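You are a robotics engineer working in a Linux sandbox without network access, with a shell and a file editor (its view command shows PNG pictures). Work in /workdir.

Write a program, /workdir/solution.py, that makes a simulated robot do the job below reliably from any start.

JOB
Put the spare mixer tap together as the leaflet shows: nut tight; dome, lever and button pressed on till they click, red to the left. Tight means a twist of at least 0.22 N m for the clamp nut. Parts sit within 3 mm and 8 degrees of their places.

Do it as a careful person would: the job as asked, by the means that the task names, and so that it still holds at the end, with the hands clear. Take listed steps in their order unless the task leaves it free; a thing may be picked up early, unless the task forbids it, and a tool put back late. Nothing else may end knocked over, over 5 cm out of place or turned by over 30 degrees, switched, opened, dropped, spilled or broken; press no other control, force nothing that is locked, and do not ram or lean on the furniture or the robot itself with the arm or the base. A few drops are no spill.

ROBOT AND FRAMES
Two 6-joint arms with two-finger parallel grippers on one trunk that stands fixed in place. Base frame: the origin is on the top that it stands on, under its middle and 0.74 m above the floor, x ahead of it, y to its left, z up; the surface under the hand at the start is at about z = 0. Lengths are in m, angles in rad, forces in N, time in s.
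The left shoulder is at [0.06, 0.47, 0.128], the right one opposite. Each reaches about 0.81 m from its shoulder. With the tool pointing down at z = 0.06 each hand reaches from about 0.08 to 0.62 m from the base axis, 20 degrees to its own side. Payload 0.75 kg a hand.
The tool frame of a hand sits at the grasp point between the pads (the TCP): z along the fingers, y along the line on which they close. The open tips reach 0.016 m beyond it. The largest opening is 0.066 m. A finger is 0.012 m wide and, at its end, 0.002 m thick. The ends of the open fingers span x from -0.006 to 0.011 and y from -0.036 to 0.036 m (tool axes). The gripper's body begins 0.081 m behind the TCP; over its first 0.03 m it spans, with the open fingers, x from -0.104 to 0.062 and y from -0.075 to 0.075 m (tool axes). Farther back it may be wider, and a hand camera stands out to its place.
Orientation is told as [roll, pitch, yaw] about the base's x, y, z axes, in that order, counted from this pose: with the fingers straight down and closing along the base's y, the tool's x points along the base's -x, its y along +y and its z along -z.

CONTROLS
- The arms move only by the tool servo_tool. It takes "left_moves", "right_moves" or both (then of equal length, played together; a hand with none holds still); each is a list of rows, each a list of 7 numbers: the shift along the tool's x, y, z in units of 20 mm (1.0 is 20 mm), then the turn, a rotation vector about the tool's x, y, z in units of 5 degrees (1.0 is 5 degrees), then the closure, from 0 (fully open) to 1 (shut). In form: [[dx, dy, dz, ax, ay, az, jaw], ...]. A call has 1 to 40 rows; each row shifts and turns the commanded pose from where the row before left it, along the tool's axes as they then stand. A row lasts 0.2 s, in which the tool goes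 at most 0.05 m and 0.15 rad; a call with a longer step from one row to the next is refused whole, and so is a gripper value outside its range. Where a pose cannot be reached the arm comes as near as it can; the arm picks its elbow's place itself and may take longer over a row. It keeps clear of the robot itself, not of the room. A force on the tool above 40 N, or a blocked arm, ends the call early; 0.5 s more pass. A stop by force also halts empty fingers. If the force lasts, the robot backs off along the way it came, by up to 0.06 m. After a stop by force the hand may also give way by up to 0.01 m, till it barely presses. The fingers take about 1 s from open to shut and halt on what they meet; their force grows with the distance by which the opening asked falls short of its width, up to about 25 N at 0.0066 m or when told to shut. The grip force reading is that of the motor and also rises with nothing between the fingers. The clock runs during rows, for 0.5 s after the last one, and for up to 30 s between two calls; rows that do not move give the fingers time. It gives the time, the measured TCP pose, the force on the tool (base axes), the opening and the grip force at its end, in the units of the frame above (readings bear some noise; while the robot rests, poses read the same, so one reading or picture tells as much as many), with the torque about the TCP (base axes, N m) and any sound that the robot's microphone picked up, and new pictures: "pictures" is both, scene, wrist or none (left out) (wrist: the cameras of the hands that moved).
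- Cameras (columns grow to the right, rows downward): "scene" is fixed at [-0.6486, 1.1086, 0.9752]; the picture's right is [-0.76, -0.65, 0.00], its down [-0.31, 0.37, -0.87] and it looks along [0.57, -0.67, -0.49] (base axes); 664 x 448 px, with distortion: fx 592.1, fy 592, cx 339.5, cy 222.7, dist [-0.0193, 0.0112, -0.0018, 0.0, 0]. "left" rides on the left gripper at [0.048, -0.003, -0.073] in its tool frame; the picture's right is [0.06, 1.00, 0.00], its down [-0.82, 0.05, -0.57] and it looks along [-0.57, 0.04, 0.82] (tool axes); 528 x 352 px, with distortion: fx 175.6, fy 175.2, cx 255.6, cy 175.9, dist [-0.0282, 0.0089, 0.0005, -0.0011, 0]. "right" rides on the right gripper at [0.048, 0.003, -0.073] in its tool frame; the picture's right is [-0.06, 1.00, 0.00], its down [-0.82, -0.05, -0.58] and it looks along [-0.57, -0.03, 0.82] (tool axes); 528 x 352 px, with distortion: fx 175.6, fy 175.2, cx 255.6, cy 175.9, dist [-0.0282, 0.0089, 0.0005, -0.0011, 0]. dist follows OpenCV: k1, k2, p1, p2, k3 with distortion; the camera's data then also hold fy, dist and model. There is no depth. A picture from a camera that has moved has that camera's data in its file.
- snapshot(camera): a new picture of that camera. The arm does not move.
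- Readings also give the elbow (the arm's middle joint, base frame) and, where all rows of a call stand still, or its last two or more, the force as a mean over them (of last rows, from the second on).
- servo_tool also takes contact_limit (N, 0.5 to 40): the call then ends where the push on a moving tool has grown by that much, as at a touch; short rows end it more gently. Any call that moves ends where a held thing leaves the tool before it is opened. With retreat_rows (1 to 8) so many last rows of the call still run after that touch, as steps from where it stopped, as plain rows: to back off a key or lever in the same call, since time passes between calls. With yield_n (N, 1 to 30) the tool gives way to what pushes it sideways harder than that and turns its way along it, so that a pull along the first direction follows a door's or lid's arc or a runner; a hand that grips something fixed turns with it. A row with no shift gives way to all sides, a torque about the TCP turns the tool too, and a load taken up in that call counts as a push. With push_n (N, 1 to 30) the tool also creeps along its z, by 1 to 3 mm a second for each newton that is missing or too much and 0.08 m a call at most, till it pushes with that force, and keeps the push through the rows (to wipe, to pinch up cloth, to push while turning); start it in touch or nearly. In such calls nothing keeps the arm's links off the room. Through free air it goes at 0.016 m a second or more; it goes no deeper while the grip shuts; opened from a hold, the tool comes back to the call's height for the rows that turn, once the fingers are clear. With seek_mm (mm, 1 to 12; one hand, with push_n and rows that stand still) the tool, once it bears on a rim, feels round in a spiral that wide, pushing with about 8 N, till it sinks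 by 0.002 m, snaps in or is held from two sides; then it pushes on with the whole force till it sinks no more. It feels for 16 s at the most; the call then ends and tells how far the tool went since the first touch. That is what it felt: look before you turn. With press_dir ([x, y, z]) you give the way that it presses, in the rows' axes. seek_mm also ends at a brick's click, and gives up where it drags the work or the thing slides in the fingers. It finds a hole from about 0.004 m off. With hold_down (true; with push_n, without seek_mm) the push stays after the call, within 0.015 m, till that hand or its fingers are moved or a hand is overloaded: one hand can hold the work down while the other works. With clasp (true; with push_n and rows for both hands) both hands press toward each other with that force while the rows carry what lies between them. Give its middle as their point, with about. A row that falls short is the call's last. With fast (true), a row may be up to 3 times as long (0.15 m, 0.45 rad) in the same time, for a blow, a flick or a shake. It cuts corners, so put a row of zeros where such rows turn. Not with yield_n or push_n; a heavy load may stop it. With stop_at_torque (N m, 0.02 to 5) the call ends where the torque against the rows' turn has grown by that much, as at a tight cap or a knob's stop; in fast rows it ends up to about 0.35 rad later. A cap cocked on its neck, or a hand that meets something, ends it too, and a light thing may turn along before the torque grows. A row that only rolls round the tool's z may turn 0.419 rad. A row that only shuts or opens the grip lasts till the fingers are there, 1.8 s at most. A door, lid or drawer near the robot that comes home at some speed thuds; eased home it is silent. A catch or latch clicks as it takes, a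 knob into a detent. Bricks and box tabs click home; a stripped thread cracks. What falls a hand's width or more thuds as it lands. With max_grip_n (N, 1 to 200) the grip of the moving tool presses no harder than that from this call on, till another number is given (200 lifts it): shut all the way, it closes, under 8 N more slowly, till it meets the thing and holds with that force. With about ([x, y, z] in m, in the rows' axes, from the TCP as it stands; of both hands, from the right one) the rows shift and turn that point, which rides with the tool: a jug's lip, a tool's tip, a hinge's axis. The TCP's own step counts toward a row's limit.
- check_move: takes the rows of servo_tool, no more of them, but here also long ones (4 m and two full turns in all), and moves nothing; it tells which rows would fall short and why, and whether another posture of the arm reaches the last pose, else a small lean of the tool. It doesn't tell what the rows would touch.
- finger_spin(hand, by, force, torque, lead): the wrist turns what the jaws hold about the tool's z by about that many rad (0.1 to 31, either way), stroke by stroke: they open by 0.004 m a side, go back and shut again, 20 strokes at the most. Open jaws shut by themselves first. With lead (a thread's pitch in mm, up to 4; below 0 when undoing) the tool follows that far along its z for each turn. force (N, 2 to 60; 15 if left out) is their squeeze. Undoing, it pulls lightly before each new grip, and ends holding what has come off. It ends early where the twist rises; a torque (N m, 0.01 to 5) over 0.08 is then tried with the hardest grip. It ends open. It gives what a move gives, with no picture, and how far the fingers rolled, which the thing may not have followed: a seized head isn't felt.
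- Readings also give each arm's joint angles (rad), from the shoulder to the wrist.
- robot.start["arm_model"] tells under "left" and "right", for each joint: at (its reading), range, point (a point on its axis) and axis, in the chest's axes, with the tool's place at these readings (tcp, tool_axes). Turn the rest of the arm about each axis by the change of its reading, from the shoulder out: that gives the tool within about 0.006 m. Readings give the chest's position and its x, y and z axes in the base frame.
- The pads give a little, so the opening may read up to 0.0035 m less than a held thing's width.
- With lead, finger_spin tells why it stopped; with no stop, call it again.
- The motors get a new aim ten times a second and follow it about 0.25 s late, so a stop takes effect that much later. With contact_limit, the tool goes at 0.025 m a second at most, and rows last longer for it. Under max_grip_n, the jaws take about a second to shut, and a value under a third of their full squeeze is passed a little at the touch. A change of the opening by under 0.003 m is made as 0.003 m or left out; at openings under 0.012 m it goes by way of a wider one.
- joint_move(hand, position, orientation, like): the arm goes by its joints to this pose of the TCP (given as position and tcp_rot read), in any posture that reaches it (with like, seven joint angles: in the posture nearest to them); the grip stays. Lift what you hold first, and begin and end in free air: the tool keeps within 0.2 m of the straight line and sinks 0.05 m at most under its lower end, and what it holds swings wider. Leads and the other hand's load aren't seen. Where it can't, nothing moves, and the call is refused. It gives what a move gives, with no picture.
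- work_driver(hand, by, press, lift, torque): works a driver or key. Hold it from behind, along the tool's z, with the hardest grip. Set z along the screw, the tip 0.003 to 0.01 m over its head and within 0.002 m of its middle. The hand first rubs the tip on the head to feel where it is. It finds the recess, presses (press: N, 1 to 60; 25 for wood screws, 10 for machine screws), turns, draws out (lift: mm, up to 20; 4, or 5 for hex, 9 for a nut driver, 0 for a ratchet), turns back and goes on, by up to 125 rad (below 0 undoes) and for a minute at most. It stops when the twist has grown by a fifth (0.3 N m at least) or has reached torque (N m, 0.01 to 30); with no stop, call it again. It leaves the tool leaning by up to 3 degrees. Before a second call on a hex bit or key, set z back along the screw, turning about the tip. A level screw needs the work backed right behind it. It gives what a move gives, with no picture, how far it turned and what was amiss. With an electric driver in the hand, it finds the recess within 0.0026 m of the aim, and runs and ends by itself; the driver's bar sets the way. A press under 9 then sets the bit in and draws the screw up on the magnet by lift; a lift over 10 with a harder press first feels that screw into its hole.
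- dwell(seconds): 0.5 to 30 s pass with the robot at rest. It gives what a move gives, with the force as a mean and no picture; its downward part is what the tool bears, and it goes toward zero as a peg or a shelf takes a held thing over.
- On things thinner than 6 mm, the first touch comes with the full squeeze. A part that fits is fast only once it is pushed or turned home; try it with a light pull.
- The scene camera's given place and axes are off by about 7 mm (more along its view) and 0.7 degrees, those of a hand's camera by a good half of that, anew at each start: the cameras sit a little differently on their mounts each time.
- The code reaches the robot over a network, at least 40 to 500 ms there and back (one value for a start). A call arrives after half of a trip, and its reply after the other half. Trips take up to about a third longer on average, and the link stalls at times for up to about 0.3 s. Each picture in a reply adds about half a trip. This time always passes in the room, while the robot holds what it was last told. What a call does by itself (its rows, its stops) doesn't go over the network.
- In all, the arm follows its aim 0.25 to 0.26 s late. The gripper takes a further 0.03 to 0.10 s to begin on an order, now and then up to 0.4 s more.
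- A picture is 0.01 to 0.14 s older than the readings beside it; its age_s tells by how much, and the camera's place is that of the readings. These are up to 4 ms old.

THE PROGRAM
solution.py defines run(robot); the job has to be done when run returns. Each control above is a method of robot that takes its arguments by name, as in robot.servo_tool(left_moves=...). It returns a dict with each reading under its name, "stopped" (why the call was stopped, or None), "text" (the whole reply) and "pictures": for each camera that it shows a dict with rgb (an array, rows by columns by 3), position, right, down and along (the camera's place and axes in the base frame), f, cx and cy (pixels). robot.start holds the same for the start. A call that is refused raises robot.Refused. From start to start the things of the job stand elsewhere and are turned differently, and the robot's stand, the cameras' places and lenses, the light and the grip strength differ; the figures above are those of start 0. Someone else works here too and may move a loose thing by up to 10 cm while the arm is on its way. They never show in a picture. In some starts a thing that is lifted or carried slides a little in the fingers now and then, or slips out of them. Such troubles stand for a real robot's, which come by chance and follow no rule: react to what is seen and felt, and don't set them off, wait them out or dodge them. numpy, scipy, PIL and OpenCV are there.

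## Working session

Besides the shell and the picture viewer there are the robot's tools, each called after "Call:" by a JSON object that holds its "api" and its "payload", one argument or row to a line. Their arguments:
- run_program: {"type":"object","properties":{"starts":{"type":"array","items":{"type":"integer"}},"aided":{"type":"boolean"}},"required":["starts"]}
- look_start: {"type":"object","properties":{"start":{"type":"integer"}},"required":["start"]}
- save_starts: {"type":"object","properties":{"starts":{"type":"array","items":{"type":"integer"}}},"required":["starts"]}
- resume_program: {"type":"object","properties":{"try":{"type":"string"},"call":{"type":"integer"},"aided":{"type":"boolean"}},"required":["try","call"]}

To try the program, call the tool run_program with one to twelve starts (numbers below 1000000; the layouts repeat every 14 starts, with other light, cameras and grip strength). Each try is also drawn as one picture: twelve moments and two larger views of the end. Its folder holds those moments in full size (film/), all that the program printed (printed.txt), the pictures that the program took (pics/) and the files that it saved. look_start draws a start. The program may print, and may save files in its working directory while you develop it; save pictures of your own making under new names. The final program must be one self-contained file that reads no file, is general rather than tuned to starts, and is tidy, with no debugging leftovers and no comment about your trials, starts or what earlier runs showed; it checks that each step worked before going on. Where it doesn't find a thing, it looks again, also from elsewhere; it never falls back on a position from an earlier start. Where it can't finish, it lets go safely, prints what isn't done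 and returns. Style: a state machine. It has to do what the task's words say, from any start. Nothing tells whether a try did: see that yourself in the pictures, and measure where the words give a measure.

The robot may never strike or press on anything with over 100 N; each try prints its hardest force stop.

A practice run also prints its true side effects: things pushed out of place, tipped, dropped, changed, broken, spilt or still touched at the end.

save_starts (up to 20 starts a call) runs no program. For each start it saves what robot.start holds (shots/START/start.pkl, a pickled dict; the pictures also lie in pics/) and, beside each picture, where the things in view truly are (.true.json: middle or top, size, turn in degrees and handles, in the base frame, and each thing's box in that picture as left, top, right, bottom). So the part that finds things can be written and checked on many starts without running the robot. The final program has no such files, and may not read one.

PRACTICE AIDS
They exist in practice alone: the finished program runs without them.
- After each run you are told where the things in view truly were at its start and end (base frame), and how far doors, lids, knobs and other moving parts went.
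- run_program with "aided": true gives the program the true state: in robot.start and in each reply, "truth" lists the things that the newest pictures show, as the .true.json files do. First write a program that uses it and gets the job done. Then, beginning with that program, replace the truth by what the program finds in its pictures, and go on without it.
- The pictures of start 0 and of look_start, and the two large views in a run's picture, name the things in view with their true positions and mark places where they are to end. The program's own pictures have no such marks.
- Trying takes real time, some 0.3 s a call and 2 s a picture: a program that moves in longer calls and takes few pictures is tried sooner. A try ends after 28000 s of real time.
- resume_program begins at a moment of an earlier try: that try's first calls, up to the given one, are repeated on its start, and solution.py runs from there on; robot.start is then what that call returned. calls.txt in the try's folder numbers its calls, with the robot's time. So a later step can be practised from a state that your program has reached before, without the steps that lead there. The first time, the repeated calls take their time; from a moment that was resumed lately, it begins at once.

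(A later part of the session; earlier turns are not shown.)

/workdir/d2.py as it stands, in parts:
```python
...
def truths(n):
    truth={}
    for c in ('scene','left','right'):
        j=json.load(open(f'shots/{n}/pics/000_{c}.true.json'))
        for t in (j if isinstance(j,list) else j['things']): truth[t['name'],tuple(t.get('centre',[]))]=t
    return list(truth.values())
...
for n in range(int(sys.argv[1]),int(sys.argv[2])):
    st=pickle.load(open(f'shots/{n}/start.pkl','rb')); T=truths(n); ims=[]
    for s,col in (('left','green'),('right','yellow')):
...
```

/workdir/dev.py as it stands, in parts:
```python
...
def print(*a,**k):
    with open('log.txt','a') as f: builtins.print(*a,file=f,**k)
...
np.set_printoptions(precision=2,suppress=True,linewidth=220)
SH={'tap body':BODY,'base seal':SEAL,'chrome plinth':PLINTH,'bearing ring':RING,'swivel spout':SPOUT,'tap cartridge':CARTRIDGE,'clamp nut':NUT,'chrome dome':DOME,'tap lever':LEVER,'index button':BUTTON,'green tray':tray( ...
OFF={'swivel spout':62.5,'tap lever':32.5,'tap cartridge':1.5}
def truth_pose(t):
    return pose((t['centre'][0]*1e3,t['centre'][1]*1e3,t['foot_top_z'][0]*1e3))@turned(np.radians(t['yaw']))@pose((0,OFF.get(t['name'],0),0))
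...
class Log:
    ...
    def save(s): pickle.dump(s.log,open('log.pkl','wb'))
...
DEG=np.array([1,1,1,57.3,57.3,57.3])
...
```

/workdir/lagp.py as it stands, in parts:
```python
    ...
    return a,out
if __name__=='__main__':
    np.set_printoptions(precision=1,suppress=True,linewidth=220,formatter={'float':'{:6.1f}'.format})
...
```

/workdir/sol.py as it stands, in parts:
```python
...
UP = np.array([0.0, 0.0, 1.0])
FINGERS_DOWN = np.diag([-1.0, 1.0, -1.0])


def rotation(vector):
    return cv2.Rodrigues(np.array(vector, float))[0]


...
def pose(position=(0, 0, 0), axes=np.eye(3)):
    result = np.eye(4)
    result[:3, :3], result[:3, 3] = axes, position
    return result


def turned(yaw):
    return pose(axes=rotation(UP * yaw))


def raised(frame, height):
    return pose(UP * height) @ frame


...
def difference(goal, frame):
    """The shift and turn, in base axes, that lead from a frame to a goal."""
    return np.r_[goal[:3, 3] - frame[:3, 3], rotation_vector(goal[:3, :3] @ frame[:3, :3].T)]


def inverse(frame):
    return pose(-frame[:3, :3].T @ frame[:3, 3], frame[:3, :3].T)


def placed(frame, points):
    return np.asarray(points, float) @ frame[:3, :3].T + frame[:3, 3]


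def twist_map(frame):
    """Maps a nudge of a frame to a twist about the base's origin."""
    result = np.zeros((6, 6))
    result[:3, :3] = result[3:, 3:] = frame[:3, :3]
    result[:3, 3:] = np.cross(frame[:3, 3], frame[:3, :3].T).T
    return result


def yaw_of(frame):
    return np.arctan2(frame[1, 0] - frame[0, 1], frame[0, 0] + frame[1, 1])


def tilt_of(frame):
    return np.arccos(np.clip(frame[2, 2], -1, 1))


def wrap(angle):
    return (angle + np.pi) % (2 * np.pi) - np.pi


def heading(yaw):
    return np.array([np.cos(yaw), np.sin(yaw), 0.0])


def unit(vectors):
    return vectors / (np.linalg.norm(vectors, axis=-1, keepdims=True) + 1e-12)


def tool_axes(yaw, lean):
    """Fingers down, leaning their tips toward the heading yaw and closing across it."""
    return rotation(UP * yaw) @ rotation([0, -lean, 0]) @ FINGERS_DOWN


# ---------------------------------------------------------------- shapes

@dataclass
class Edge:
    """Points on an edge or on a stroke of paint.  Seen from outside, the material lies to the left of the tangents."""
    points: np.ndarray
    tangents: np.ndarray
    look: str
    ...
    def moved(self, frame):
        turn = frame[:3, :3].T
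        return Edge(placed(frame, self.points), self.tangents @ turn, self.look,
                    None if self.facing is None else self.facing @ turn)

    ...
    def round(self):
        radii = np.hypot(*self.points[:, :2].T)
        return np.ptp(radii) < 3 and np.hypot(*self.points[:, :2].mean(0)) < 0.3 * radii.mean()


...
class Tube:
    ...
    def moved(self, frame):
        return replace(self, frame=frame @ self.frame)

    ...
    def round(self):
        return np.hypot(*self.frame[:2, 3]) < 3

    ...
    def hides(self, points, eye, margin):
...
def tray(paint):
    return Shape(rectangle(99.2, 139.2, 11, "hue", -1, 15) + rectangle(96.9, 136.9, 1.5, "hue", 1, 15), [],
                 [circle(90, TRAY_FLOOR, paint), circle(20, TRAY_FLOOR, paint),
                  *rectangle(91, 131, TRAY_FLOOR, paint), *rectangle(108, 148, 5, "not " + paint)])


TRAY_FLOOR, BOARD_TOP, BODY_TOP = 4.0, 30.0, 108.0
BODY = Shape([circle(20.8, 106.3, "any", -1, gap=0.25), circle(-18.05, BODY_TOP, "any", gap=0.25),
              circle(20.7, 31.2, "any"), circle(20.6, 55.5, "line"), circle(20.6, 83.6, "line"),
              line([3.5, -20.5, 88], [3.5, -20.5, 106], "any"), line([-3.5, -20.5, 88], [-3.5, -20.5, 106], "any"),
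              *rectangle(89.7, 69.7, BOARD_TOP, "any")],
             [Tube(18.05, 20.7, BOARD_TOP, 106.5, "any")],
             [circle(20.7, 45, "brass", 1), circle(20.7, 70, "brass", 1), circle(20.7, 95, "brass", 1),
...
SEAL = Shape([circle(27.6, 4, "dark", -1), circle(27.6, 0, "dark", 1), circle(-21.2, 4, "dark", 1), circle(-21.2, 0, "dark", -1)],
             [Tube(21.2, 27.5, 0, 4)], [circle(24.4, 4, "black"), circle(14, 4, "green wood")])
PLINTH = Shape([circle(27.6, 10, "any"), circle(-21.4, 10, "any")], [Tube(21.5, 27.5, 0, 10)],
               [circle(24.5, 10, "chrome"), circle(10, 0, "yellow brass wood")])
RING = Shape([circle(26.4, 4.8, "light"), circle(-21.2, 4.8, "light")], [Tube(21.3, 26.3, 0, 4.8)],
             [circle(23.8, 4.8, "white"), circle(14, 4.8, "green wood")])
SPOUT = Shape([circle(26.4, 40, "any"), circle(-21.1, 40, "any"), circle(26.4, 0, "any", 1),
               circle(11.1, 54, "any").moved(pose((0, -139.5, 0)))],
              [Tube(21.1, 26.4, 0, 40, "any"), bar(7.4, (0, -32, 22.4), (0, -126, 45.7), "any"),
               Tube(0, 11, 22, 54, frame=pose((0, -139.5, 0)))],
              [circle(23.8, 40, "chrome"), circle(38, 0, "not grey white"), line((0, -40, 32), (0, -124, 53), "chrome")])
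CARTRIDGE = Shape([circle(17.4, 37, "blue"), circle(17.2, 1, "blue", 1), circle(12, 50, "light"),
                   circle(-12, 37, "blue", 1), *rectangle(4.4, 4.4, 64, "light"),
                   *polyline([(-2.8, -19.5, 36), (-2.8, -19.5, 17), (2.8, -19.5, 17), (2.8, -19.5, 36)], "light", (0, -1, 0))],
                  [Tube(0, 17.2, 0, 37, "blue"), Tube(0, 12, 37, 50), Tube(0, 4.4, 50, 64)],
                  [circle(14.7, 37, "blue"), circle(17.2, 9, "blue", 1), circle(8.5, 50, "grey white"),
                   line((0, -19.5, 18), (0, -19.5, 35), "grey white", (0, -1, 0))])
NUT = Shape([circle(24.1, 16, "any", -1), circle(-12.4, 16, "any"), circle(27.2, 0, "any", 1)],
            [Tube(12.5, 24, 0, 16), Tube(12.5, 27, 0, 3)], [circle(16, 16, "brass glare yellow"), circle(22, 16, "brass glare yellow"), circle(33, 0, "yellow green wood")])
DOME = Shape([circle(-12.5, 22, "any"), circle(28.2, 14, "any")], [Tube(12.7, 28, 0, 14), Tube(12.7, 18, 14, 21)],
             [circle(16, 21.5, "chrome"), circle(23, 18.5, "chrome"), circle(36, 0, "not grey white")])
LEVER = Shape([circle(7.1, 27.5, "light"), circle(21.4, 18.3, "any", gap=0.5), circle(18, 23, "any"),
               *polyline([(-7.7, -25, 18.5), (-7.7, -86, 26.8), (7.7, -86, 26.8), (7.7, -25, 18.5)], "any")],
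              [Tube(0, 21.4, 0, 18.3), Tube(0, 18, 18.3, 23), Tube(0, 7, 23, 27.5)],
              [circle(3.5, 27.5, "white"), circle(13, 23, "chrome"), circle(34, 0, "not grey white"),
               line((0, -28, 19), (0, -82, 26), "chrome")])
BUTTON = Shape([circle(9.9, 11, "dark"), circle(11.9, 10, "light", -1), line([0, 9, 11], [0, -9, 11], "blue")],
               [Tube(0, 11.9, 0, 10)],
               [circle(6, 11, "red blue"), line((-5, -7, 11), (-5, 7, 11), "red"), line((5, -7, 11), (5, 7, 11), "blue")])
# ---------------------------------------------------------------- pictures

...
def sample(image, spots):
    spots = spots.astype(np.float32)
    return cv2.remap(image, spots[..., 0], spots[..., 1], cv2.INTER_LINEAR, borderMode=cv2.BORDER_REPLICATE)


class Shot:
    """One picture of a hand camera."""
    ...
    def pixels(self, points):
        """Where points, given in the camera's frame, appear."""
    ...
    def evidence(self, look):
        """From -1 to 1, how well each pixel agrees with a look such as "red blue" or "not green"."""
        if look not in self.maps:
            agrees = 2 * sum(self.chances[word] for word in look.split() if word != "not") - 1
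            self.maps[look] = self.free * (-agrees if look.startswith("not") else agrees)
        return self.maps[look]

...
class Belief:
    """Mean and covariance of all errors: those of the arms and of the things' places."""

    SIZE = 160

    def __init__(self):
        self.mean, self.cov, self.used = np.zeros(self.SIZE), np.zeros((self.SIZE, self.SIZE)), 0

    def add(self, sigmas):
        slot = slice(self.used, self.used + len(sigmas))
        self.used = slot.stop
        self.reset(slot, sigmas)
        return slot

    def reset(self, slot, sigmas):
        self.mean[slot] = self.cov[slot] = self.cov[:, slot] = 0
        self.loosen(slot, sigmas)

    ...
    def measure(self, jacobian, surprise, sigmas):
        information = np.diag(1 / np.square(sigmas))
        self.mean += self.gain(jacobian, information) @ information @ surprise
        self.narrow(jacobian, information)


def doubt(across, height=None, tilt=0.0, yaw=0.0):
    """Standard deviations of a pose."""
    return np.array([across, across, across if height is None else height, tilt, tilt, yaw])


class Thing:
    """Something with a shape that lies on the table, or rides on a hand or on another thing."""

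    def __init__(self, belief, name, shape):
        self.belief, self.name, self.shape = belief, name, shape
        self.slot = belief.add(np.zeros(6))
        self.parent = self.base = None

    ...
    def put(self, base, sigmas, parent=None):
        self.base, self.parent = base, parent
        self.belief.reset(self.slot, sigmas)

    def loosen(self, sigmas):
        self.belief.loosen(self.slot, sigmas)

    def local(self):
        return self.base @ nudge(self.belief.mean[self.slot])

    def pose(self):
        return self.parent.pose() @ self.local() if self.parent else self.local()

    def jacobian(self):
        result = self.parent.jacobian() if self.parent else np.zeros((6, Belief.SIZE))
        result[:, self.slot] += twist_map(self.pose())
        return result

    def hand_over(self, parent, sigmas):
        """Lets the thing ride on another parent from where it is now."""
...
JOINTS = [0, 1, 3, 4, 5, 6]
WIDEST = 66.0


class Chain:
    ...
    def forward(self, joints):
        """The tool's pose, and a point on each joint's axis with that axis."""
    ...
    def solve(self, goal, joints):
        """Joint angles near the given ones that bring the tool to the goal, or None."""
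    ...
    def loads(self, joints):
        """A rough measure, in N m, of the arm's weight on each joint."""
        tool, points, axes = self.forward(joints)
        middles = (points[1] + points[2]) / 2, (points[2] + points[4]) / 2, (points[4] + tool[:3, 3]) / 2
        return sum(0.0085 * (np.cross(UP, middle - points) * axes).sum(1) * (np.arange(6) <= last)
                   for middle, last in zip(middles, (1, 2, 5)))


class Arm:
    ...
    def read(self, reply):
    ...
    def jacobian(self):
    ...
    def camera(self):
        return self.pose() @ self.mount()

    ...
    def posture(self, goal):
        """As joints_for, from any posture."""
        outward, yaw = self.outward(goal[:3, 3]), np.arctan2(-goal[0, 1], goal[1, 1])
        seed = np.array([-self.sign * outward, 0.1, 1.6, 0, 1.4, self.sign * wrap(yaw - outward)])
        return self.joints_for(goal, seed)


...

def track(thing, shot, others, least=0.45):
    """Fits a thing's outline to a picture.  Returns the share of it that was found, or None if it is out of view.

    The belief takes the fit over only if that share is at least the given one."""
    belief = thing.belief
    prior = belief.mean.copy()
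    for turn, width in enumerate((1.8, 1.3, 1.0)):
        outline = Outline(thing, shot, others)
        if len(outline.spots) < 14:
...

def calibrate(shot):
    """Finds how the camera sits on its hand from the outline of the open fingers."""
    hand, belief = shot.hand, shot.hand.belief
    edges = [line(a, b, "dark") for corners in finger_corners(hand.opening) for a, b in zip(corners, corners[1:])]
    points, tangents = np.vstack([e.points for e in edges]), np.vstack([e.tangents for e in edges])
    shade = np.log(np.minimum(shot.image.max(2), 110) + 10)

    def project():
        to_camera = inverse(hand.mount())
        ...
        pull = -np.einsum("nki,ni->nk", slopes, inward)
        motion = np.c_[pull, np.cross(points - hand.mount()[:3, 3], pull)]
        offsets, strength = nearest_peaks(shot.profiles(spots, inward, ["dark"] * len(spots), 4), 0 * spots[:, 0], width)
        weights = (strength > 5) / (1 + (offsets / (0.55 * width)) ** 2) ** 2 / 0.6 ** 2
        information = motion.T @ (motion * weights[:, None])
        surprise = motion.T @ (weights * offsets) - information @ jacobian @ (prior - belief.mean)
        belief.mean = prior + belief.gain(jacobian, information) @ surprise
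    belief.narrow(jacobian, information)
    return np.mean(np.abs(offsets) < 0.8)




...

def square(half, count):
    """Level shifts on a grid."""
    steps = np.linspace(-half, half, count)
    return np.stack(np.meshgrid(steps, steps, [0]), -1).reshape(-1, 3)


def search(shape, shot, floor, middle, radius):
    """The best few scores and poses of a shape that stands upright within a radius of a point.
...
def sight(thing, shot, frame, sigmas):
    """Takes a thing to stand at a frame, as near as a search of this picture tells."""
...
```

```bash
cd /workdir && mkdir -p bak && cp -r src bak/src_058 && python3 - <<'E'
import re
p='src/a_geom.py'; s=open(p).read()
s=s.replace('''FINGERS_DOWN = np.diag([-1.0, 1.0, -1.0])
''','''FINGERS_DOWN = np.diag([-1.0, 1.0, -1.0])
TIPS = np.array([4.0, 0.0, 17.0])       # the point between the fingertips, in the tool's frame
''')
s=s.replace('''    return rotation(UP * yaw) @ rotation([0, -lean, 0]) @ FINGERS_DOWN
''','''    return rotation(UP * yaw) @ rotation([0, -lean, 0]) @ FINGERS_DOWN


def tool_yaw(tool):
    return np.arctan2(-tool[0, 1], tool[1, 1])


def tips_at(point, axes):
    return pose(point - axes @ TIPS, axes)
''')
open(p,'w').write(s)
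p='src/d_belief.py'; s=open(p).read()
s=s.replace("SIZE = 160","SIZE = 84")
s=s.replace('''    def reset(self, slot, sigmas):''','''    def save(self):
        return self.mean.copy(), self.cov.copy()

    def restore(self, saved):
        self.mean, self.cov = saved[0].copy(), saved[1].copy()

    def reset(self, slot, sigmas):''')
s=s.replace('''    def __init__(self, belief, name, shape):
        self.belief, self.name, self.shape = belief, name, shape
''','''    def __init__(self, belief, name, shape, score):
        self.belief, self.name, self.shape = belief, name, shape
        self.score = score      # the least match that counts as a sighting
''')
s=s.replace('''    def loosen(self, sigmas):
        self.belief.loosen(self.slot, sigmas)
''','''    def forget(self):
        self.put(None, np.zeros(6))

    def loosen(self, sigmas):
        self.belief.loosen(self.slot, sigmas)
''')
open(p,'w').write(s)
p='src/e_hand.py'; s=open(p).read()
s=s.replace("outward, yaw = self.outward(goal[:3, 3]), np.arctan2(-goal[0, 1], goal[1, 1])","outward = self.outward(goal[:3, 3])")
s=s.replace("self.sign * wrap(yaw - outward)])","self.sign * wrap(tool_yaw(goal) - outward)])")
s=s.replace("WIDEST = 66.0\n","WIDEST = 66.0\nLEANS = np.radians(np.arange(0, 41, 5))\n")
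s=s.rstrip('\n')+'''

    def reaches(self, *goals):
        """Whether all these poses can be taken with some bend left in the elbow."""
        return all(joints is not None and joints[2] > 0.55 for joints in map(self.posture, goals))

    def stance(self, point, yaw=None):
        """The most upright pose in reach that has the fingertips at a point, or None."""
        yaw = self.outward(point) if yaw is None else yaw
        return next((tool for tool in (tips_at(point, tool_axes(yaw, lean)) for lean in LEANS) if self.reaches(tool)), None)


'''
open(p,'w').write(s)
E
cat > src/e_move.py <<'E'
class Trouble(Exception):
    """A step did not go as planned."""


class Hand(Arm):
    """Moves an arm in true places, making up for the friction in its joints."""

    def __init__(self, robot, side, belief):
        super().__init__(robot.start, side, belief)
        self.robot = robot
        self.command = self.reading     # where the last row left the commanded pose
        self.slack = self.joints        # the command under which the joints rest without strain
        self.gap = WIDEST               # the opening that is asked of the fingers
        self.clicks = 0

    def send(self, commands, **options):
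        """Plays commanded joint angles as rows.  Returns the last reply."""
        rows, ends, last = [], [], self.command
        for command in commands:
            step = difference(self.chain.forward(command)[0], last)
            count = int(max(np.linalg.norm(step[:3]) / 45, np.linalg.norm(step[3:]) / 0.14)) + 1
            for _ in range(count):
                back = last[:3, :3].T / count
                rows.append(np.r_[back @ step[:3] / 20, np.degrees(back @ step[3:]) / 5, 1 - self.gap / WIDEST].tolist())
                last = pose(last[:3, 3] + step[:3] / count, rotation(step[3:] / count) @ last[:3, :3])
                ends.append(last)
        for first in range(0, len(rows), 40):
            reply = self.robot.servo_tool(**{self.side + "_moves": rows[first:first + 40]}, **options)
            self.read(reply)
            self.command = ends[first:first + 40][-1]
            self.clicks += "snap" in str(reply.get("heard"))
            if "now the measured" in reply["text"]:
                self.command, self.slack = self.reading, self.joints + self.friction(self.joints)[0]
            if reply["stopped"]:
                break
        return reply

    def shot(self):
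        return Shot(self, self.send([self.slack], pictures="wrist")["pictures"][self.side])

    def grip(self, gap, force=200):
        self.gap = min(gap, WIDEST)
        self.send([self.slack], max_grip_n=force)

    def path(self, start, end, pace):
        """Joint angles along a straight line, in steps of about pace that start and end gently."""
        first, last = self.chain.forward(start)[0][:3, 3], self.chain.forward(end)[0][:3, 3]
        count = int(1.3 * max(np.linalg.norm(last - first) / pace, np.abs(end - start).max() / 0.13)) + 1
        shares = np.arange(1, count + 1) / count
        path = []
        for share in (shares + 0.5 - 0.5 * np.cos(np.pi * shares)) / 2:
            between = start + share * (end - start)
            joints = self.chain.solve(pose(first + share * (last - first), self.chain.forward(between)[0][:3, :3]), between)
            path.append(between if joints is None or joints[2] < 0.35 else joints)
        return path

    def friction(self, joints):
        """The middle and half the width of the band in which a command leaves each joint at rest."""
        _, shoulder, elbow = self.chain.loads(joints)[:3]
        return (np.array([0, 11 - 2.35 * shoulder, 22 - 6.8 * elbow, 0, 0, 0]) / 1000,
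                np.array([2.2, 7.5 + 1.6 * abs(shoulder), 7, 3.5, 3.5, 3.5]) / 1000)

    def move(self, *goals, pace=30.0, onward=False, **options):
        """Takes the tool through true poses to within a few mm.  Returns whether a force or a torque stopped it.

        An onward move keeps the strain that the last one left, and may meet something."""
        path = [self.joints]
        for goal in goals:
            joints = None if goal is None else self.posture(goal)
            if joints is None:
                raise Trouble(f"a place is out of the {self.side} hand's reach")
            path += self.path(path[-1], joints, pace)
        strain = onward * (self.slack - self.joints - self.friction(self.joints)[0])
        commands, ahead = [], np.zeros(6)
        for before, joints in zip(path, path[1:]):
            (middle, half), step = self.friction(joints), joints - before
            ahead = ahead + (np.sign(step) * half - ahead) * (1 - np.exp(-np.abs(step) / 0.003))
            commands.append(joints + middle + strain + ahead)
        self.slack = path[-1] + middle + strain
        stopped = self.send(commands + [commands[-1], self.slack], **options)["stopped"]
        if stopped and (not onward or "left the tool" in stopped):
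            raise Trouble(stopped)
        return bool(stopped)

    def home_in(self, goal, level=False):
        """Repeats short moves till the tool is within a mm of a goal, if only as seen from above."""
        for _ in range(4):
            self.move(goal, pace=4, onward=True)
            if np.abs(difference(goal, self.pose())[:2 if level else 3]).max() < 0.9:
                break

    def lead(self):
        """How far the command lies below the tool.  Each mm of it presses with about 0.7 N."""
        return self.chain.forward(self.joints + self.friction(self.joints)[0])[0][2, 3] - self.command[2, 3]

    def sink(self, goal_at, height, end, lead, stride=4.0):
        """Goes down through goal_at(height) to the end, a click, or till it presses with that lead.  Returns the height."""
        clicks, step = self.clicks, stride
        for _ in range(30):
            wanted = max(end, height - step)
            stopped = self.move(goal_at(wanted), pace=0.75 * stride, onward=True)
            height = wanted + self.pose()[2, 3] - goal_at(wanted)[2, 3]
            if stopped or self.clicks > clicks or self.lead() > lead or height < end + 1:
                break
            step = stride if height > wanted + 2 else 12
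        return height


E
cat >> src/f_track.py <<'E'
E
python3 - <<'E'
p='/workdir/src/f_track.py'; s=open(p).read()
s=s.replace('''def calibrate(shot):''','''def follow(thing, shot, others, least, slip):
    """Tracks a thing where it should be, and also as if it had slipped.  Returns as track does."""
    belief = thing.belief
    before = belief.save()
    share = track(thing, shot, others, least)
    best = belief.save()
    for scale, enough in ((1, 0.8), (2.5, least)):
        if share is None or share >= enough:
            break
        belief.restore(before)
        thing.loosen(scale * slip)
        needed = max(share + 0.1, least + 0.05 * scale)
        loose = track(thing, shot, others, needed) or 0
        if loose >= needed:
            share, best = loose, belief.save()
    belief.restore(best)
    return share


def calibrate(shot):''')
s=s.replace("def track(thing, shot, others, least=0.45):","def track(thing, shot, others, least):")
s=s.replace("    return np.mean(np.abs(offsets) < 0.8)\n","")
open(p,'w').write(s.rstrip('\n')+'\n\n\n')
p='/workdir/src/g_search.py'; s=open(p).read(); open(p,'w').write(s.rstrip('\n')+'\n\n\n')
E
cat > src/h_parts.py <<'E'
# ---------------------------------------------------------------- the parts, in the leaflet's order

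ANY_GRIP = tuple((angle, 0.0) for angle in np.radians(np.arange(0, 360, 15)))
ON_FLATS = tuple((angle, 0.0) for angle in np.radians([0, 90, 180, 270]))
ALONG_ARM = ((0.0, 0.0), (np.pi, 0.0))
ACROSS_HANDLE = tuple((np.radians(side + skew), abs(skew) / 300) for side in (90, -90) for skew in range(-30, 31, 10))


@dataclass(frozen=True)
class Part:
    name: str
    shape: Shape
    score: float            # the least match that counts as a sighting
    side: int               # 1 if it is laid out on the left, -1 on the right
    height: float
    rim: float              # height of its foot where it has to be in line with the tap,
    rest: float             # where it is let go,
    seat: float             # and on the finished tap
    hold: float             # height on it at which it is gripped,
    depth: float            # how far the fingertips reach below that,
    width: float            # and the opening in the grip
    press: tuple            # the opening with which the fingertips press it down, and the height on it where they do
    grips: tuple = ANY_GRIP     # headings of the tool in the part's frame, each with a cost
    force: float = 200
    aside: float = 0.0      # distance of the grip from its axis
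    pad: float = 0.0        # height of the pad that it is laid out on
    keyed: bool = False     # goes on in one direction only
    clicks: bool = False


PARTS = [
    Part("base seal", SEAL, 1.0, 1, 4, 108, 107, 32, 2, 2, 5, (46, 4), force=15, aside=24, pad=8),
    Part("chrome plinth", PLINTH, 0.88, -1, 10, 108, 36, 36, 7, 2, 54.7, (46, 10)),
    Part("lower bearing ring", RING, 1.0, 1, 5, 108, 46, 46, 2.5, 4.5, 52, (46, 5), force=15, pad=8),
    Part("swivel spout", SPOUT, 0.8, 1, 40, 108, 51, 51, 36, 3, 52.5, (46, 40), ALONG_ARM),
    Part("upper bearing ring", RING, 1.0, 1, 5, 108, 91, 91, 2.5, 4.5, 52, (46, 5), force=15, pad=8),
    Part("cartridge", CARTRIDGE, 0.68, -1, 64, 108, 84, 74, 56, 4, 7.9, (17, 50), ON_FLATS, keyed=True),
    Part("clamp nut", NUT, 0.9, -1, 16, 113, 102, 97.3, 10, 4, 48, (36, 16)),
    Part("chrome dome", DOME, 0.76, -1, 22, 114, 101, 100, 8, 3, 55.4, (29, 22), clicks=True),
    Part("lever", LEVER, 0.85, -1, 28, 138, 124.5, 123.5, 10, 5, 42.8, (24, 23), ACROSS_HANDLE, keyed=True, clicks=True),
    Part("index button", BUTTON, 0.95, 1, 11, 152, 147, 146, 7, 2, 23, (6, 11), keyed=True, clicks=True),
]
NUT_PITCH, NUT_TORQUE = 1.5, 0.3
MARGIN = 28.0       # between the top of the tap and what passes over it


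# ---------------------------------------------------------------- the table

class Bench:
    """The trays, the tap as far as it is built, and the one piece that is being worked on."""

    def __init__(self, belief):
        self.belief = belief
        self.trays = [Thing(belief, paint + " tray", tray(paint), 0.6) for paint in ("green", "yellow")]
        self.tap = Thing(belief, "tap body", BODY, 0.8)
        self.piece = Thing(belief, None, None, None)
        self.landmarks = self.trays + [self.tap]
        self.things = self.landmarks + [self.piece]
        self.seated = []        # each part on the tap, with its pose there

    def take_up(self, part):
        self.piece.forget()
        self.piece.name, self.piece.shape, self.piece.score = part.name, part.shape, part.score

    def restack(self, leaving_out=None):
        """Gives the tap the shape that it has with the seated parts."""
        shapes = [part.shape.moved(frame) for part, frame in self.seated if part.shape is not leaving_out]
        self.tap.shape = replace(sum(shapes, BODY), paints=[BODY.paints[-1], shapes[-1].paints[0]])
        self.tap.score = 0.5

    def clearance(self):
        """The height at which fingertips and loads pass over the tap."""
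        tops = [BODY_TOP] + [frame[2, 3] + part.height for part, frame in self.seated]
        return max(tops) + MARGIN

    def on_axis(self, height):
        return placed(self.tap.pose(), UP * height)

    def floor(self, points):
        """The height of what lies under each point."""
        heights = np.zeros(len(points))
        for thing, size, top in zip(self.landmarks, [(97, 137), (97, 137), (90, 70)], [TRAY_FLOOR, TRAY_FLOOR, BOARD_TOP]):
            if thing.known:
                heights[(np.abs(placed(inverse(thing.pose()), points)[:, :2]) < size).all(1)] = top
        return heights

    def behind_tap(self, points, eye, margin):
        back = inverse(self.tap.pose())
        return any(replace(tube, inner=0).hides(placed(back, points), placed(back, eye), margin).any()
                   for tube in self.tap.shape.tubes)

    def leaves_room(self, tool):
        """Whether an open gripper in this pose keeps off the tap."""
        corners = np.array([(4, 36, 10), (4, 44, -5), (-10, 51, -25), (15, 51, -25), (-104, 75, -81), (62, 75, -81)])
        hull = placed(tool, np.vstack([corners, corners * [1, -1, 1], corners[4:] * [1, 0, 1]]))
        return not self.behind_tap(hull, tool[:3, 3] + UP * 1000, 6)

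    def update(self, shot):
        """Follows all things in a picture.  Returns for each whether it was found, or None if it was out of view."""
        found = {}
        for thing in self.things:
            if not thing.known or np.linalg.norm(thing.pose()[:3, 3] - shot.hand.camera()[:3, 3]) > 480:
                found[thing] = None
                continue
            least = 0.45 if thing is self.piece else 0.55
            slip = doubt(2, 2, 0.06, 0.06) if thing.parent else doubt(4, 0, 0, 0.05)
            share = follow(thing, shot, self.things, least, slip)
            found[thing] = None if share is None else share >= least
        return found

    def spot(self, thing, shot, pad=0.0):
        """Searches a picture for a thing.  Returns whether it was found."""
        is_piece = thing is self.piece
        saved, base = self.belief.save(), thing.base

        def floor(points):
            return self.floor(points) + pad if is_piece else np.zeros(len(points))

        for score, frame in search(thing.shape, shot, floor, np.array([340.0, 0, 0]), 500):
            if score < thing.score or is_piece and self.behind_tap(frame[None, :3, 3], shot.hand.camera()[:3, 3], 3):
                continue
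            sight(thing, shot, frame, doubt(0, 0.3 + 0.6 * pad, 0.003))
            if (track(thing, shot, self.things, 0.55) or 0) >= 0.55:
                return True
            self.belief.restore(saved)
            thing.base = base
        return False

    def survey(self, shot):
        """Follows the landmarks in a picture, and searches it for those that are not where they were."""
        found = self.update(shot)
        for thing in self.landmarks:
            if found[thing] is False or not thing.known:
                found[thing] = self.spot(thing, shot)
        return found


# ---------------------------------------------------------------- choosing a grip

def grip_pose(part, frame, axes):
    """The tool's pose that holds a part with the middle of the pads' ends."""
    point = placed(frame, UP * part.hold) - part.aside * unit(np.cross(frame[:3, 2], heading(tool_yaw(axes))))
    return pose(point - axes @ [3, 0, 16.5 - part.depth], axes)


def swing_to_front(tap, turn):
    """How far a spout with this turn on the tap has to swing, never by way of the far side."""
    front = wrap(yaw_of(tap) + np.pi / 2)
    return front - wrap(front + turn)


def best_turn(hand, bench, part, held):
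    """The cost and the turn on the tap that suit an arm which holds a part so; None if it reaches none."""
    tap = bench.tap.pose()
    roll = tool_yaw(tap @ inverse(held)) - hand.outward(tap[:3, 3])
    turns = np.zeros(1) if part.keyed else np.r_[0, np.radians(np.arange(-60, 61, 20)) - roll]
    costs = 0.15 * np.abs(wrap(roll + turns))
    if part.shape is SPOUT:
        nozzle = tap[0, 3] + 150 * np.sin(yaw_of(tap) + turns)
        costs += 0.1 * np.abs(swing_to_front(tap, turns)) + 0.2 * (turns != 0) + np.maximum(nozzle - max(nozzle[0], 460), 0) / 50
    for cost, turn in sorted(zip(costs, turns)):
        if hand.reaches(*(tap @ pose(UP * z) @ turned(turn) @ inverse(held) for z in (bench.clearance(), part.rest))):
            return cost, turn
    return None


def best_grip(hand, bench, part, grips, favoured=0.0):
    """The cost and the tool's axes of the best grip on the piece, or None.  favoured is a roll of the wrist."""
    frame = bench.piece.pose()
    upright, outward = pose(frame[:3, 3]) @ turned(yaw_of(frame)), hand.outward(frame[:3, 3])
    options = [(lean + cost + 0.05 * abs(wrap(yaw_of(frame) + angle - outward - favoured)), angle, lean)
               for lean in LEANS for angle, cost in grips]
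    best, short = None, set()
    for cost, angle, lean in sorted(options):
        if best and cost > best[0] - 0.01:
            break
        axes = tool_axes(yaw_of(frame) + angle, lean)
        tool = grip_pose(part, upright, axes)
        if lean in short or not (bench.leaves_room(tool) and hand.reaches(tool, raised(tool, bench.clearance()))):
            continue
        turn = best_turn(hand, bench, part, inverse(tool) @ upright)
        if turn is None and not part.keyed:
            short.add(lean)
        if turn and (best is None or cost + turn[0] < best[0]):
            best = cost + turn[0], axes
    return best


E
cat > src/k_job.py <<'E'
# ---------------------------------------------------------------- the job

class State(Enum):
    SURVEY = auto()
    FIND = auto()
    PICK = auto()
    CARRY = auto()
    SET = auto()
    FASTEN = auto()
    CHECK = auto()
    RECOVER = auto()
    GIVE_UP = auto()
    CLEAR = auto()
    DONE = auto()


class Job:
    """Each state is the method of its name, and returns the next state."""

    MOST_TROUBLES = 8       # with one part

    def __init__(self, robot):
        self.robot = robot
        belief = Belief()
        self.hands = [Hand(robot, side, belief) for side in ("left", "right")]
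        self.bench = Bench(belief)
        self.hand, self.tap, self.piece = self.hands[0], self.bench.tap, self.bench.piece
        self.waiting = list(PARTS)
        self.state = State.SURVEY
        self.begin_part()

    def begin_part(self):
        self.part = self.waiting[0]
        self.bench.take_up(self.part)
        self.last_seen = np.array([330.0, 250 * self.part.side, 0])
        self.turn = 0.0             # of the piece on the tap
        self.fastened = False
        self.troubles = self.carries = self.fastenings = 0

    def run(self):
        while self.state is not State.DONE:
            self.step()
        if self.waiting:
            print("Not done:", ", ".join(part.name for part in self.waiting))

    def step(self):
        try:
            self.state = getattr(self, self.state.name.lower())()
        except (Trouble, self.robot.Refused) as trouble:
            print(f"{self.part.name}, {self.state.name.lower()}: {trouble}")
            self.troubles += 1
            onward = State.RECOVER if self.troubles <= self.MOST_TROUBLES else State.GIVE_UP
            self.state = {State.GIVE_UP: State.CLEAR, State.CLEAR: State.DONE}.get(self.state, onward)

    # -------- states

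    def survey(self):
        for hand in self.hands:
            shot = Shot(hand, self.robot.start["pictures"][hand.side])
            calibrate(shot)
            self.bench.survey(shot)
        return State.FIND

    def find(self):
        if not self.tap.known:
            self.look_for(self.tap, np.array([330.0, 0, 0]))
        self.piece.forget()
        self.look_for(self.piece, self.last_seen)
        self.last_seen = self.piece.pose()[:3, 3]
        return State.PICK

    def pick(self):
        part, piece = self.part, self.piece
        favoured = (0, 0, 0.9, -0.9, 1.6)[self.troubles % 5]
        plans = [(best_grip(hand, self.bench, part, part.grips, favoured), hand) for hand in self.hands]
        plans = [(plan[0] + 0.3 * (hand.sign * self.last_seen[1] < 0), plan[1], hand) for plan, hand in plans if plan]
        if not plans:
            raise Trouble("no hand can take it to the tap")
        _, axes, hand = min(plans, key=lambda plan: plan[0])
        self.use(hand)
        hand.gap = WIDEST
        over = part.height - part.hold + part.depth

        def goal(height):
            return raised(grip_pose(part, piece.pose(), axes), height)

        self.travel(goal(over + 100))
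        self.look(piece)
        if part.shape is CARTRIDGE:
            self.find_key()
            axes = self.regard(part.grips)
            self.travel(goal(over + 100))
        hand.move(goal(over + 45))
        self.look(piece)
        if part.pad:
            self.settle()
        if part.shape is SEAL:
            axes = self.free_seal()
            hand.move(goal(over + 14), pace=10)
        else:
            hand.move(goal(over + 10), pace=10)
        self.look(piece)
        hand.move(goal(over + 4), pace=4, onward=True)
        hand.home_in(goal(0))
        self.look()
        upright = pose(piece.pose()[:3, 3]) @ turned(yaw_of(piece.pose()))
        hand.grip(0, part.force)
        if part.shape is SEAL:
            piece.put(inverse(grip_pose(part, upright, axes)) @ upright, doubt(2, 2, 0.06), hand)
        else:
            piece.hand_over(hand, doubt(1.2, 0.6, 0.02, 0.03))
        self.feel()
        self.picked_at = hand.pose()
        hand.move(raised(self.picked_at, 7), pace=3)
        hand.move(raised(self.picked_at, 45), pace=10, onward=True)
        piece.loosen(doubt(0.3, 0.3, 0.03, 0.01))
        self.look(piece)
        self.carries = 0
        return State.CARRY

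    def carry(self):
        hand = self.hand
        self.carries += 1
        for _ in range(3):
            plan = best_turn(hand, self.bench, self.part, self.piece.local())
            if plan is None:
                raise Trouble("the tap is out of reach with this grip")
            self.turn = plan[1]
            self.travel(self.holding_at(self.bench.clearance()))
            self.tap.loosen(doubt(2, 0, 0, 0.02))
            self.piece.loosen(doubt(0.3, 0.3, 0.02, 0.01))
            if self.look(self.piece)[self.tap]:
                return State.SET
            self.look_for(self.tap, self.tap.pose()[:3, 3])
            self.use(hand)
        raise Trouble("the tap is not seen under it")

    def set(self):
        hand, part = self.hand, self.part
        hand.move(self.holding_at(part.rim + 14), pace=6)
        self.look(self.piece, self.tap)
        for shift, twist in (((0, 0), 0), ((0, 0), 0), ((0.7, 0), 2), ((-0.7, 0), -2), ((0, 0.7), 4), ((0, -0.7), -4)):
            def goal(height):
                return self.holding_at(height, shift, np.radians(twist))

            self.line_up(goal)
            clicks = hand.clicks
            height = hand.sink(goal, part.rim + 4, part.rest - 2 * (part.shape is not SEAL), 12)
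            self.fastened = hand.clicks > clicks
            self.feel()
            if height < min(part.rest + 5, max(part.rim - 4, part.rest + 2.5)):
                self.let_go(part.rest)
                return State.FASTEN
            hand.move(goal(part.rim + 9), pace=4)
            self.tap.loosen(doubt(1, 0, 0, 0.01))
            self.piece.loosen(doubt(0.7, 1, 0.03, 0.02))
            self.look(self.piece, self.tap)
        raise Trouble("it does not go onto the tap")

    def fasten(self):
        part = self.part
        self.fastenings += 1
        high = self.piece.local()[2, 3] > part.seat + 2.5
        if part.shape is NUT:
            self.fastened = self.screw()
        elif part.clicks:
            self.fastened = self.fastened or self.press(50)
        else:
            if high or part.shape is CARTRIDGE:
                self.press(40 if part.shape is CARTRIDGE else 22)
            if part.shape is SPOUT:
                self.swing()
            self.fastened = True
        return State.CHECK

    def check(self):
        part, frame = self.part, self.inspect()
        seated = frame[2, 3] < part.seat + 2.5 and tilt_of(frame) < 0.1
        facing = abs(yaw_of(frame)) < 0.08 or not (part.keyed or part.shape is SPOUT)
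        if not (seated and facing and self.fastened):
            if self.fastenings % 4 == 0:
                raise Trouble("it does not sit as it should")
            return State.FASTEN
        self.bench.seated.append((part, pose(UP * part.seat) @ turned(yaw_of(frame))))
        self.bench.restack()
        self.piece.forget()
        self.waiting.pop(0)
        if not self.waiting:
            return State.CLEAR
        self.begin_part()
        return State.FIND

    def recover(self):
        hand, piece = self.hand, self.piece
        if piece.parent is hand:
            place = placed(inverse(self.tap.pose()), piece.pose()[:3, 3])
            if np.hypot(*place[:2]) < 6 and place[2] < self.part.rim + 2 and not self.holds():
                self.let_go(self.part.rest)
                return State.FASTEN
            if self.holds() and self.carries < 2:
                return State.CARRY
            self.put_down()
        if piece.parent is self.tap:
            hand.grip(hand.opening + 14)
            self.withdraw()
            return State.FASTEN
        hand.gap = WIDEST
        self.withdraw()
        return State.FIND

    def give_up(self):
        if self.piece.parent is self.hand:
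            self.put_down()
        return State.CLEAR

    def clear(self):
        self.hand.grip(WIDEST)
        self.park()
        return State.DONE

    # -------- getting about

    def lowest(self, tool):
        """The height of the fingertips or of the foot of their load."""
        height = placed(tool, TIPS)[2]
        return min(height, (tool @ self.piece.local())[2, 3]) if self.piece.parent is self.hand else height

    def lifted(self, tool):
        """The pose above this one from which the hand passes over all things."""
        level = self.bench.clearance()
        if self.piece.parent is self.tap:
            level = max(level, self.part.rest + self.part.height + MARGIN)
        above = raised(tool, max(level - self.lowest(tool), 0))
        return above if self.hand.posture(above) is not None else self.hand.stance(placed(above, TIPS))

    def withdraw(self):
        self.hand.move(self.lifted(self.hand.pose()), pace=12)

    def travel(self, goal):
        if goal is None:
            raise Trouble("a place is out of reach")
        self.hand.move(self.lifted(self.hand.pose()), self.lifted(goal), goal)

    def park(self):
        hand = self.hand
        place = pose((230, 300 * hand.sign, 230), tool_axes(-0.6 * hand.sign, 0))
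        if np.linalg.norm(difference(place, hand.pose())[:3]) > 30:
            self.travel(place)

    def use(self, hand):
        """Works on with this hand, and has the other out of its way."""
        self.hand = self.hands[hand is self.hands[0]]
        self.park()
        self.hand = hand

    def use_nearer(self):
        """Works on with the hand that need not lean far over the tap."""
        def cost(hand):
            tool = hand.stance(self.bench.on_axis(self.bench.clearance()))
            return np.inf if tool is None else np.arccos(-tool[2, 2]) + 0.1 * (hand is not self.hand)

        self.use(min(self.hands, key=cost))

    # -------- looking

    def look(self, *needed):
        found = self.bench.update(self.hand.shot())
        if self.piece.parent is self.hand:
            self.feel()
        for thing in needed:
            if not found[thing]:
                raise Trouble(f"the {thing.name} is not seen where it should be")
        return found

    def look_for(self, thing, guess):
        """Takes the empty hands from view to view, those near a guess first, till they have found a thing."""
        views = [(hand, pose((x, y * hand.sign, 210), tool_axes(0, 0))) for hand in self.hands
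                 for x in (190, 280, 370, 450) for y in (60, 250, 380) if self.piece.parent is not hand]
        views = sorted((view for view in views if view[0].reaches(view[1])),
                       key=lambda view: np.abs(view[1][:2, 3] - guess[:2]) @ [1, 0.7])
        for hand, view in views:
            self.use(hand)
            hand.gap = WIDEST
            self.travel(view)
            shot = hand.shot()
            found = self.bench.survey(shot)
            if found[thing] or thing is self.piece and self.bench.spot(thing, shot, self.part.pad):
                return
        raise Trouble(f"the {thing.name} is nowhere to be seen")

    def settle(self):
        """Decides from its height whether the piece is on its pad."""
        frame = self.piece.pose()
        floor = self.bench.floor(frame[None, :3, 3])[0]
        surprise = min((floor + pad - frame[2, 3] for pad in (0, self.part.pad)), key=abs)
        self.piece.belief.measure(np.linalg.solve(twist_map(frame), self.piece.jacobian())[2:3], [surprise], [0.3])

    def find_key(self):
        """Tells which side of the cartridge has the key, by looking at its sides aslant."""
        hand, piece, votes = self.hand, self.piece, np.zeros(4)
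        quarters = [turned(k * np.pi / 2) for k in range(4)]
        middle = piece.pose()[:3, 3]
        for side in sorted((-(piece.pose() @ quarter)[:3, 1] for quarter in quarters), key=lambda side: side[0])[:3]:
            yaw = np.arctan2(side[1], side[0]) + np.pi / 2
            yaw += np.pi * (abs(wrap(yaw - hand.outward(middle))) > np.pi / 2)
            view = pose(middle + 125 * side + 35 * heading(yaw) + UP * 110, tool_axes(yaw, 0))
            if not (hand.reaches(view) and self.bench.leaves_room(view)):
                continue
            self.travel(view)
            shot = hand.shot()
            if self.bench.update(shot)[piece]:
                votes += [key_seen(shot, piece.pose() @ quarter) for quarter in quarters]
            if votes.max() > 0.4:
                break
        if np.diff(np.sort(votes))[-1] < 0.3:
            raise Trouble("the cartridge's key is not seen")
        piece.hand_over(None, np.zeros(6))
        piece.put(piece.pose() @ quarters[votes.argmax()], doubt(2, 0.3, 0.003, 0.04))

    def inspect(self):
        """Looks at the piece on the tap from above.  Returns its pose there."""
        self.hand.gap = WIDEST
        self.withdraw()
        self.tap.loosen(doubt(1.5, 0, 0, 0.015))
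        found = self.look()
        if not found[self.tap]:
            self.look_for(self.tap, self.tap.pose()[:3, 3])
            self.travel(self.hand.stance(self.bench.on_axis(self.bench.clearance())))
            found = self.look(self.tap)
        if not found[self.piece]:
            raise Trouble("it is not seen on the tap")
        return self.piece.local()

    # -------- handling

    def regard(self, grips):
        plan = best_grip(self.hand, self.bench, self.part, grips)
        if plan is None:
            raise Trouble("the hand cannot take it to the tap")
        return plan[1]

    def holds(self):
        return -4 < self.hand.opening - self.part.width < 3

    def feel(self):
        if not self.holds():
            raise Trouble("the fingers do not hold it")

    def free_seal(self):
        """Tips the seal off its peg with one finger, so that its wall can be pinched.  Returns the axes for that."""
        hand, piece = self.hand, self.piece
        middle = piece.pose()[:3, 3]
        tray_yaw = yaw_of(self.bench.trays[0].pose()) if self.bench.trays[0].known else 0
        yaw = tray_yaw + np.round((hand.outward(middle) - tray_yaw) / (np.pi / 6)) * np.pi / 6
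        side, axes = heading(yaw - np.pi / 2), tool_axes(yaw, 0) @ rotation([-np.pi / 6, 0, 0])

        def finger_at(radius, height):
            return pose(middle + radius * side + UP * height - axes @ [3, -12, 16.5], axes)

        if middle[2] > self.bench.floor(middle[None])[0] + 4:
            hand.gap = 24
            hand.move(finger_at(45, 38))
            for step in ((34, 10), None):
                self.look(piece)
                middle = piece.pose()[:3, 3]
                if step:
                    hand.move(finger_at(*step), pace=8)
            for step in ((30, -4), (23.5, -4.5)):
                hand.move(finger_at(*step), pace=3, onward=True)
            hand.move(finger_at(23.5, 1), finger_at(18, 6), pace=2, onward=True)
            hand.move(finger_at(24, 8), finger_at(26, 23), pace=4)
            piece.put(pose(middle - 7.5 * side, rotation(0.27 * np.cross(side, UP))), doubt(2, 1.5, 0.07))
        hand.gap = 20
        return self.regard([(yaw - yaw_of(piece.pose()), 0)])

    def holding_at(self, height, shift=(0, 0), twist=0.0):
        """The tool's pose that holds the piece upright at a height on the tap."""
        return self.tap.pose() @ pose((*shift, height)) @ turned(self.turn + twist) @ inverse(self.piece.local())

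    def line_up(self, goal):
        for count, gap in enumerate((8, 6, 5, 4, 4, 4, 4)):
            self.hand.move(goal(self.part.rim + gap), pace=3, onward=True)
            if count < 2:
                self.look(self.piece, self.tap)
            if count and np.hypot(*difference(goal(self.part.rim), self.hand.pose())[:2]) < 0.7:
                break

    def let_go(self, height):
        turn = yaw_of(inverse(self.tap.pose()) @ self.piece.pose())
        self.hand.grip(self.part.width + (9 if self.part.shape is SEAL else 14))
        self.piece.put(pose(UP * height) @ turned(turn), doubt(0.7, 2.5, 0.04, 0.03), self.tap)
        self.withdraw()
        self.inspect()

    def put_down(self):
        """Sets what the hand still holds down where it came from, and opens."""
        if self.holds():
            self.travel(raised(self.picked_at, 20))
            self.hand.sink(lambda height: raised(self.picked_at, height), 20, -2, 8)
        else:
            self.last_seen = self.piece.pose()[:3, 3]
        self.piece.forget()
        self.hand.grip(self.part.width + 14)
        self.withdraw()

    def over_tap(self, yaw=None):
        """Brings the open hand over the tap and looks."""
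        height = max(self.bench.clearance(), self.part.rest + self.part.height + MARGIN)
        tool = self.hand.stance(self.bench.on_axis(height), yaw)
        self.hand.gap = WIDEST
        self.travel(tool)
        self.look(self.tap)
        return tool[:3, :3]

    def press(self, lead):
        """Presses the piece down with both fingertips.  Returns whether it clicked."""
        self.use_nearer()
        hand, part, piece = self.hand, self.part, self.piece
        (gap, top), frame = part.press, piece.pose()
        yaw = hand.outward(frame[:3, 3])
        if tilt_of(frame) > 0.06:
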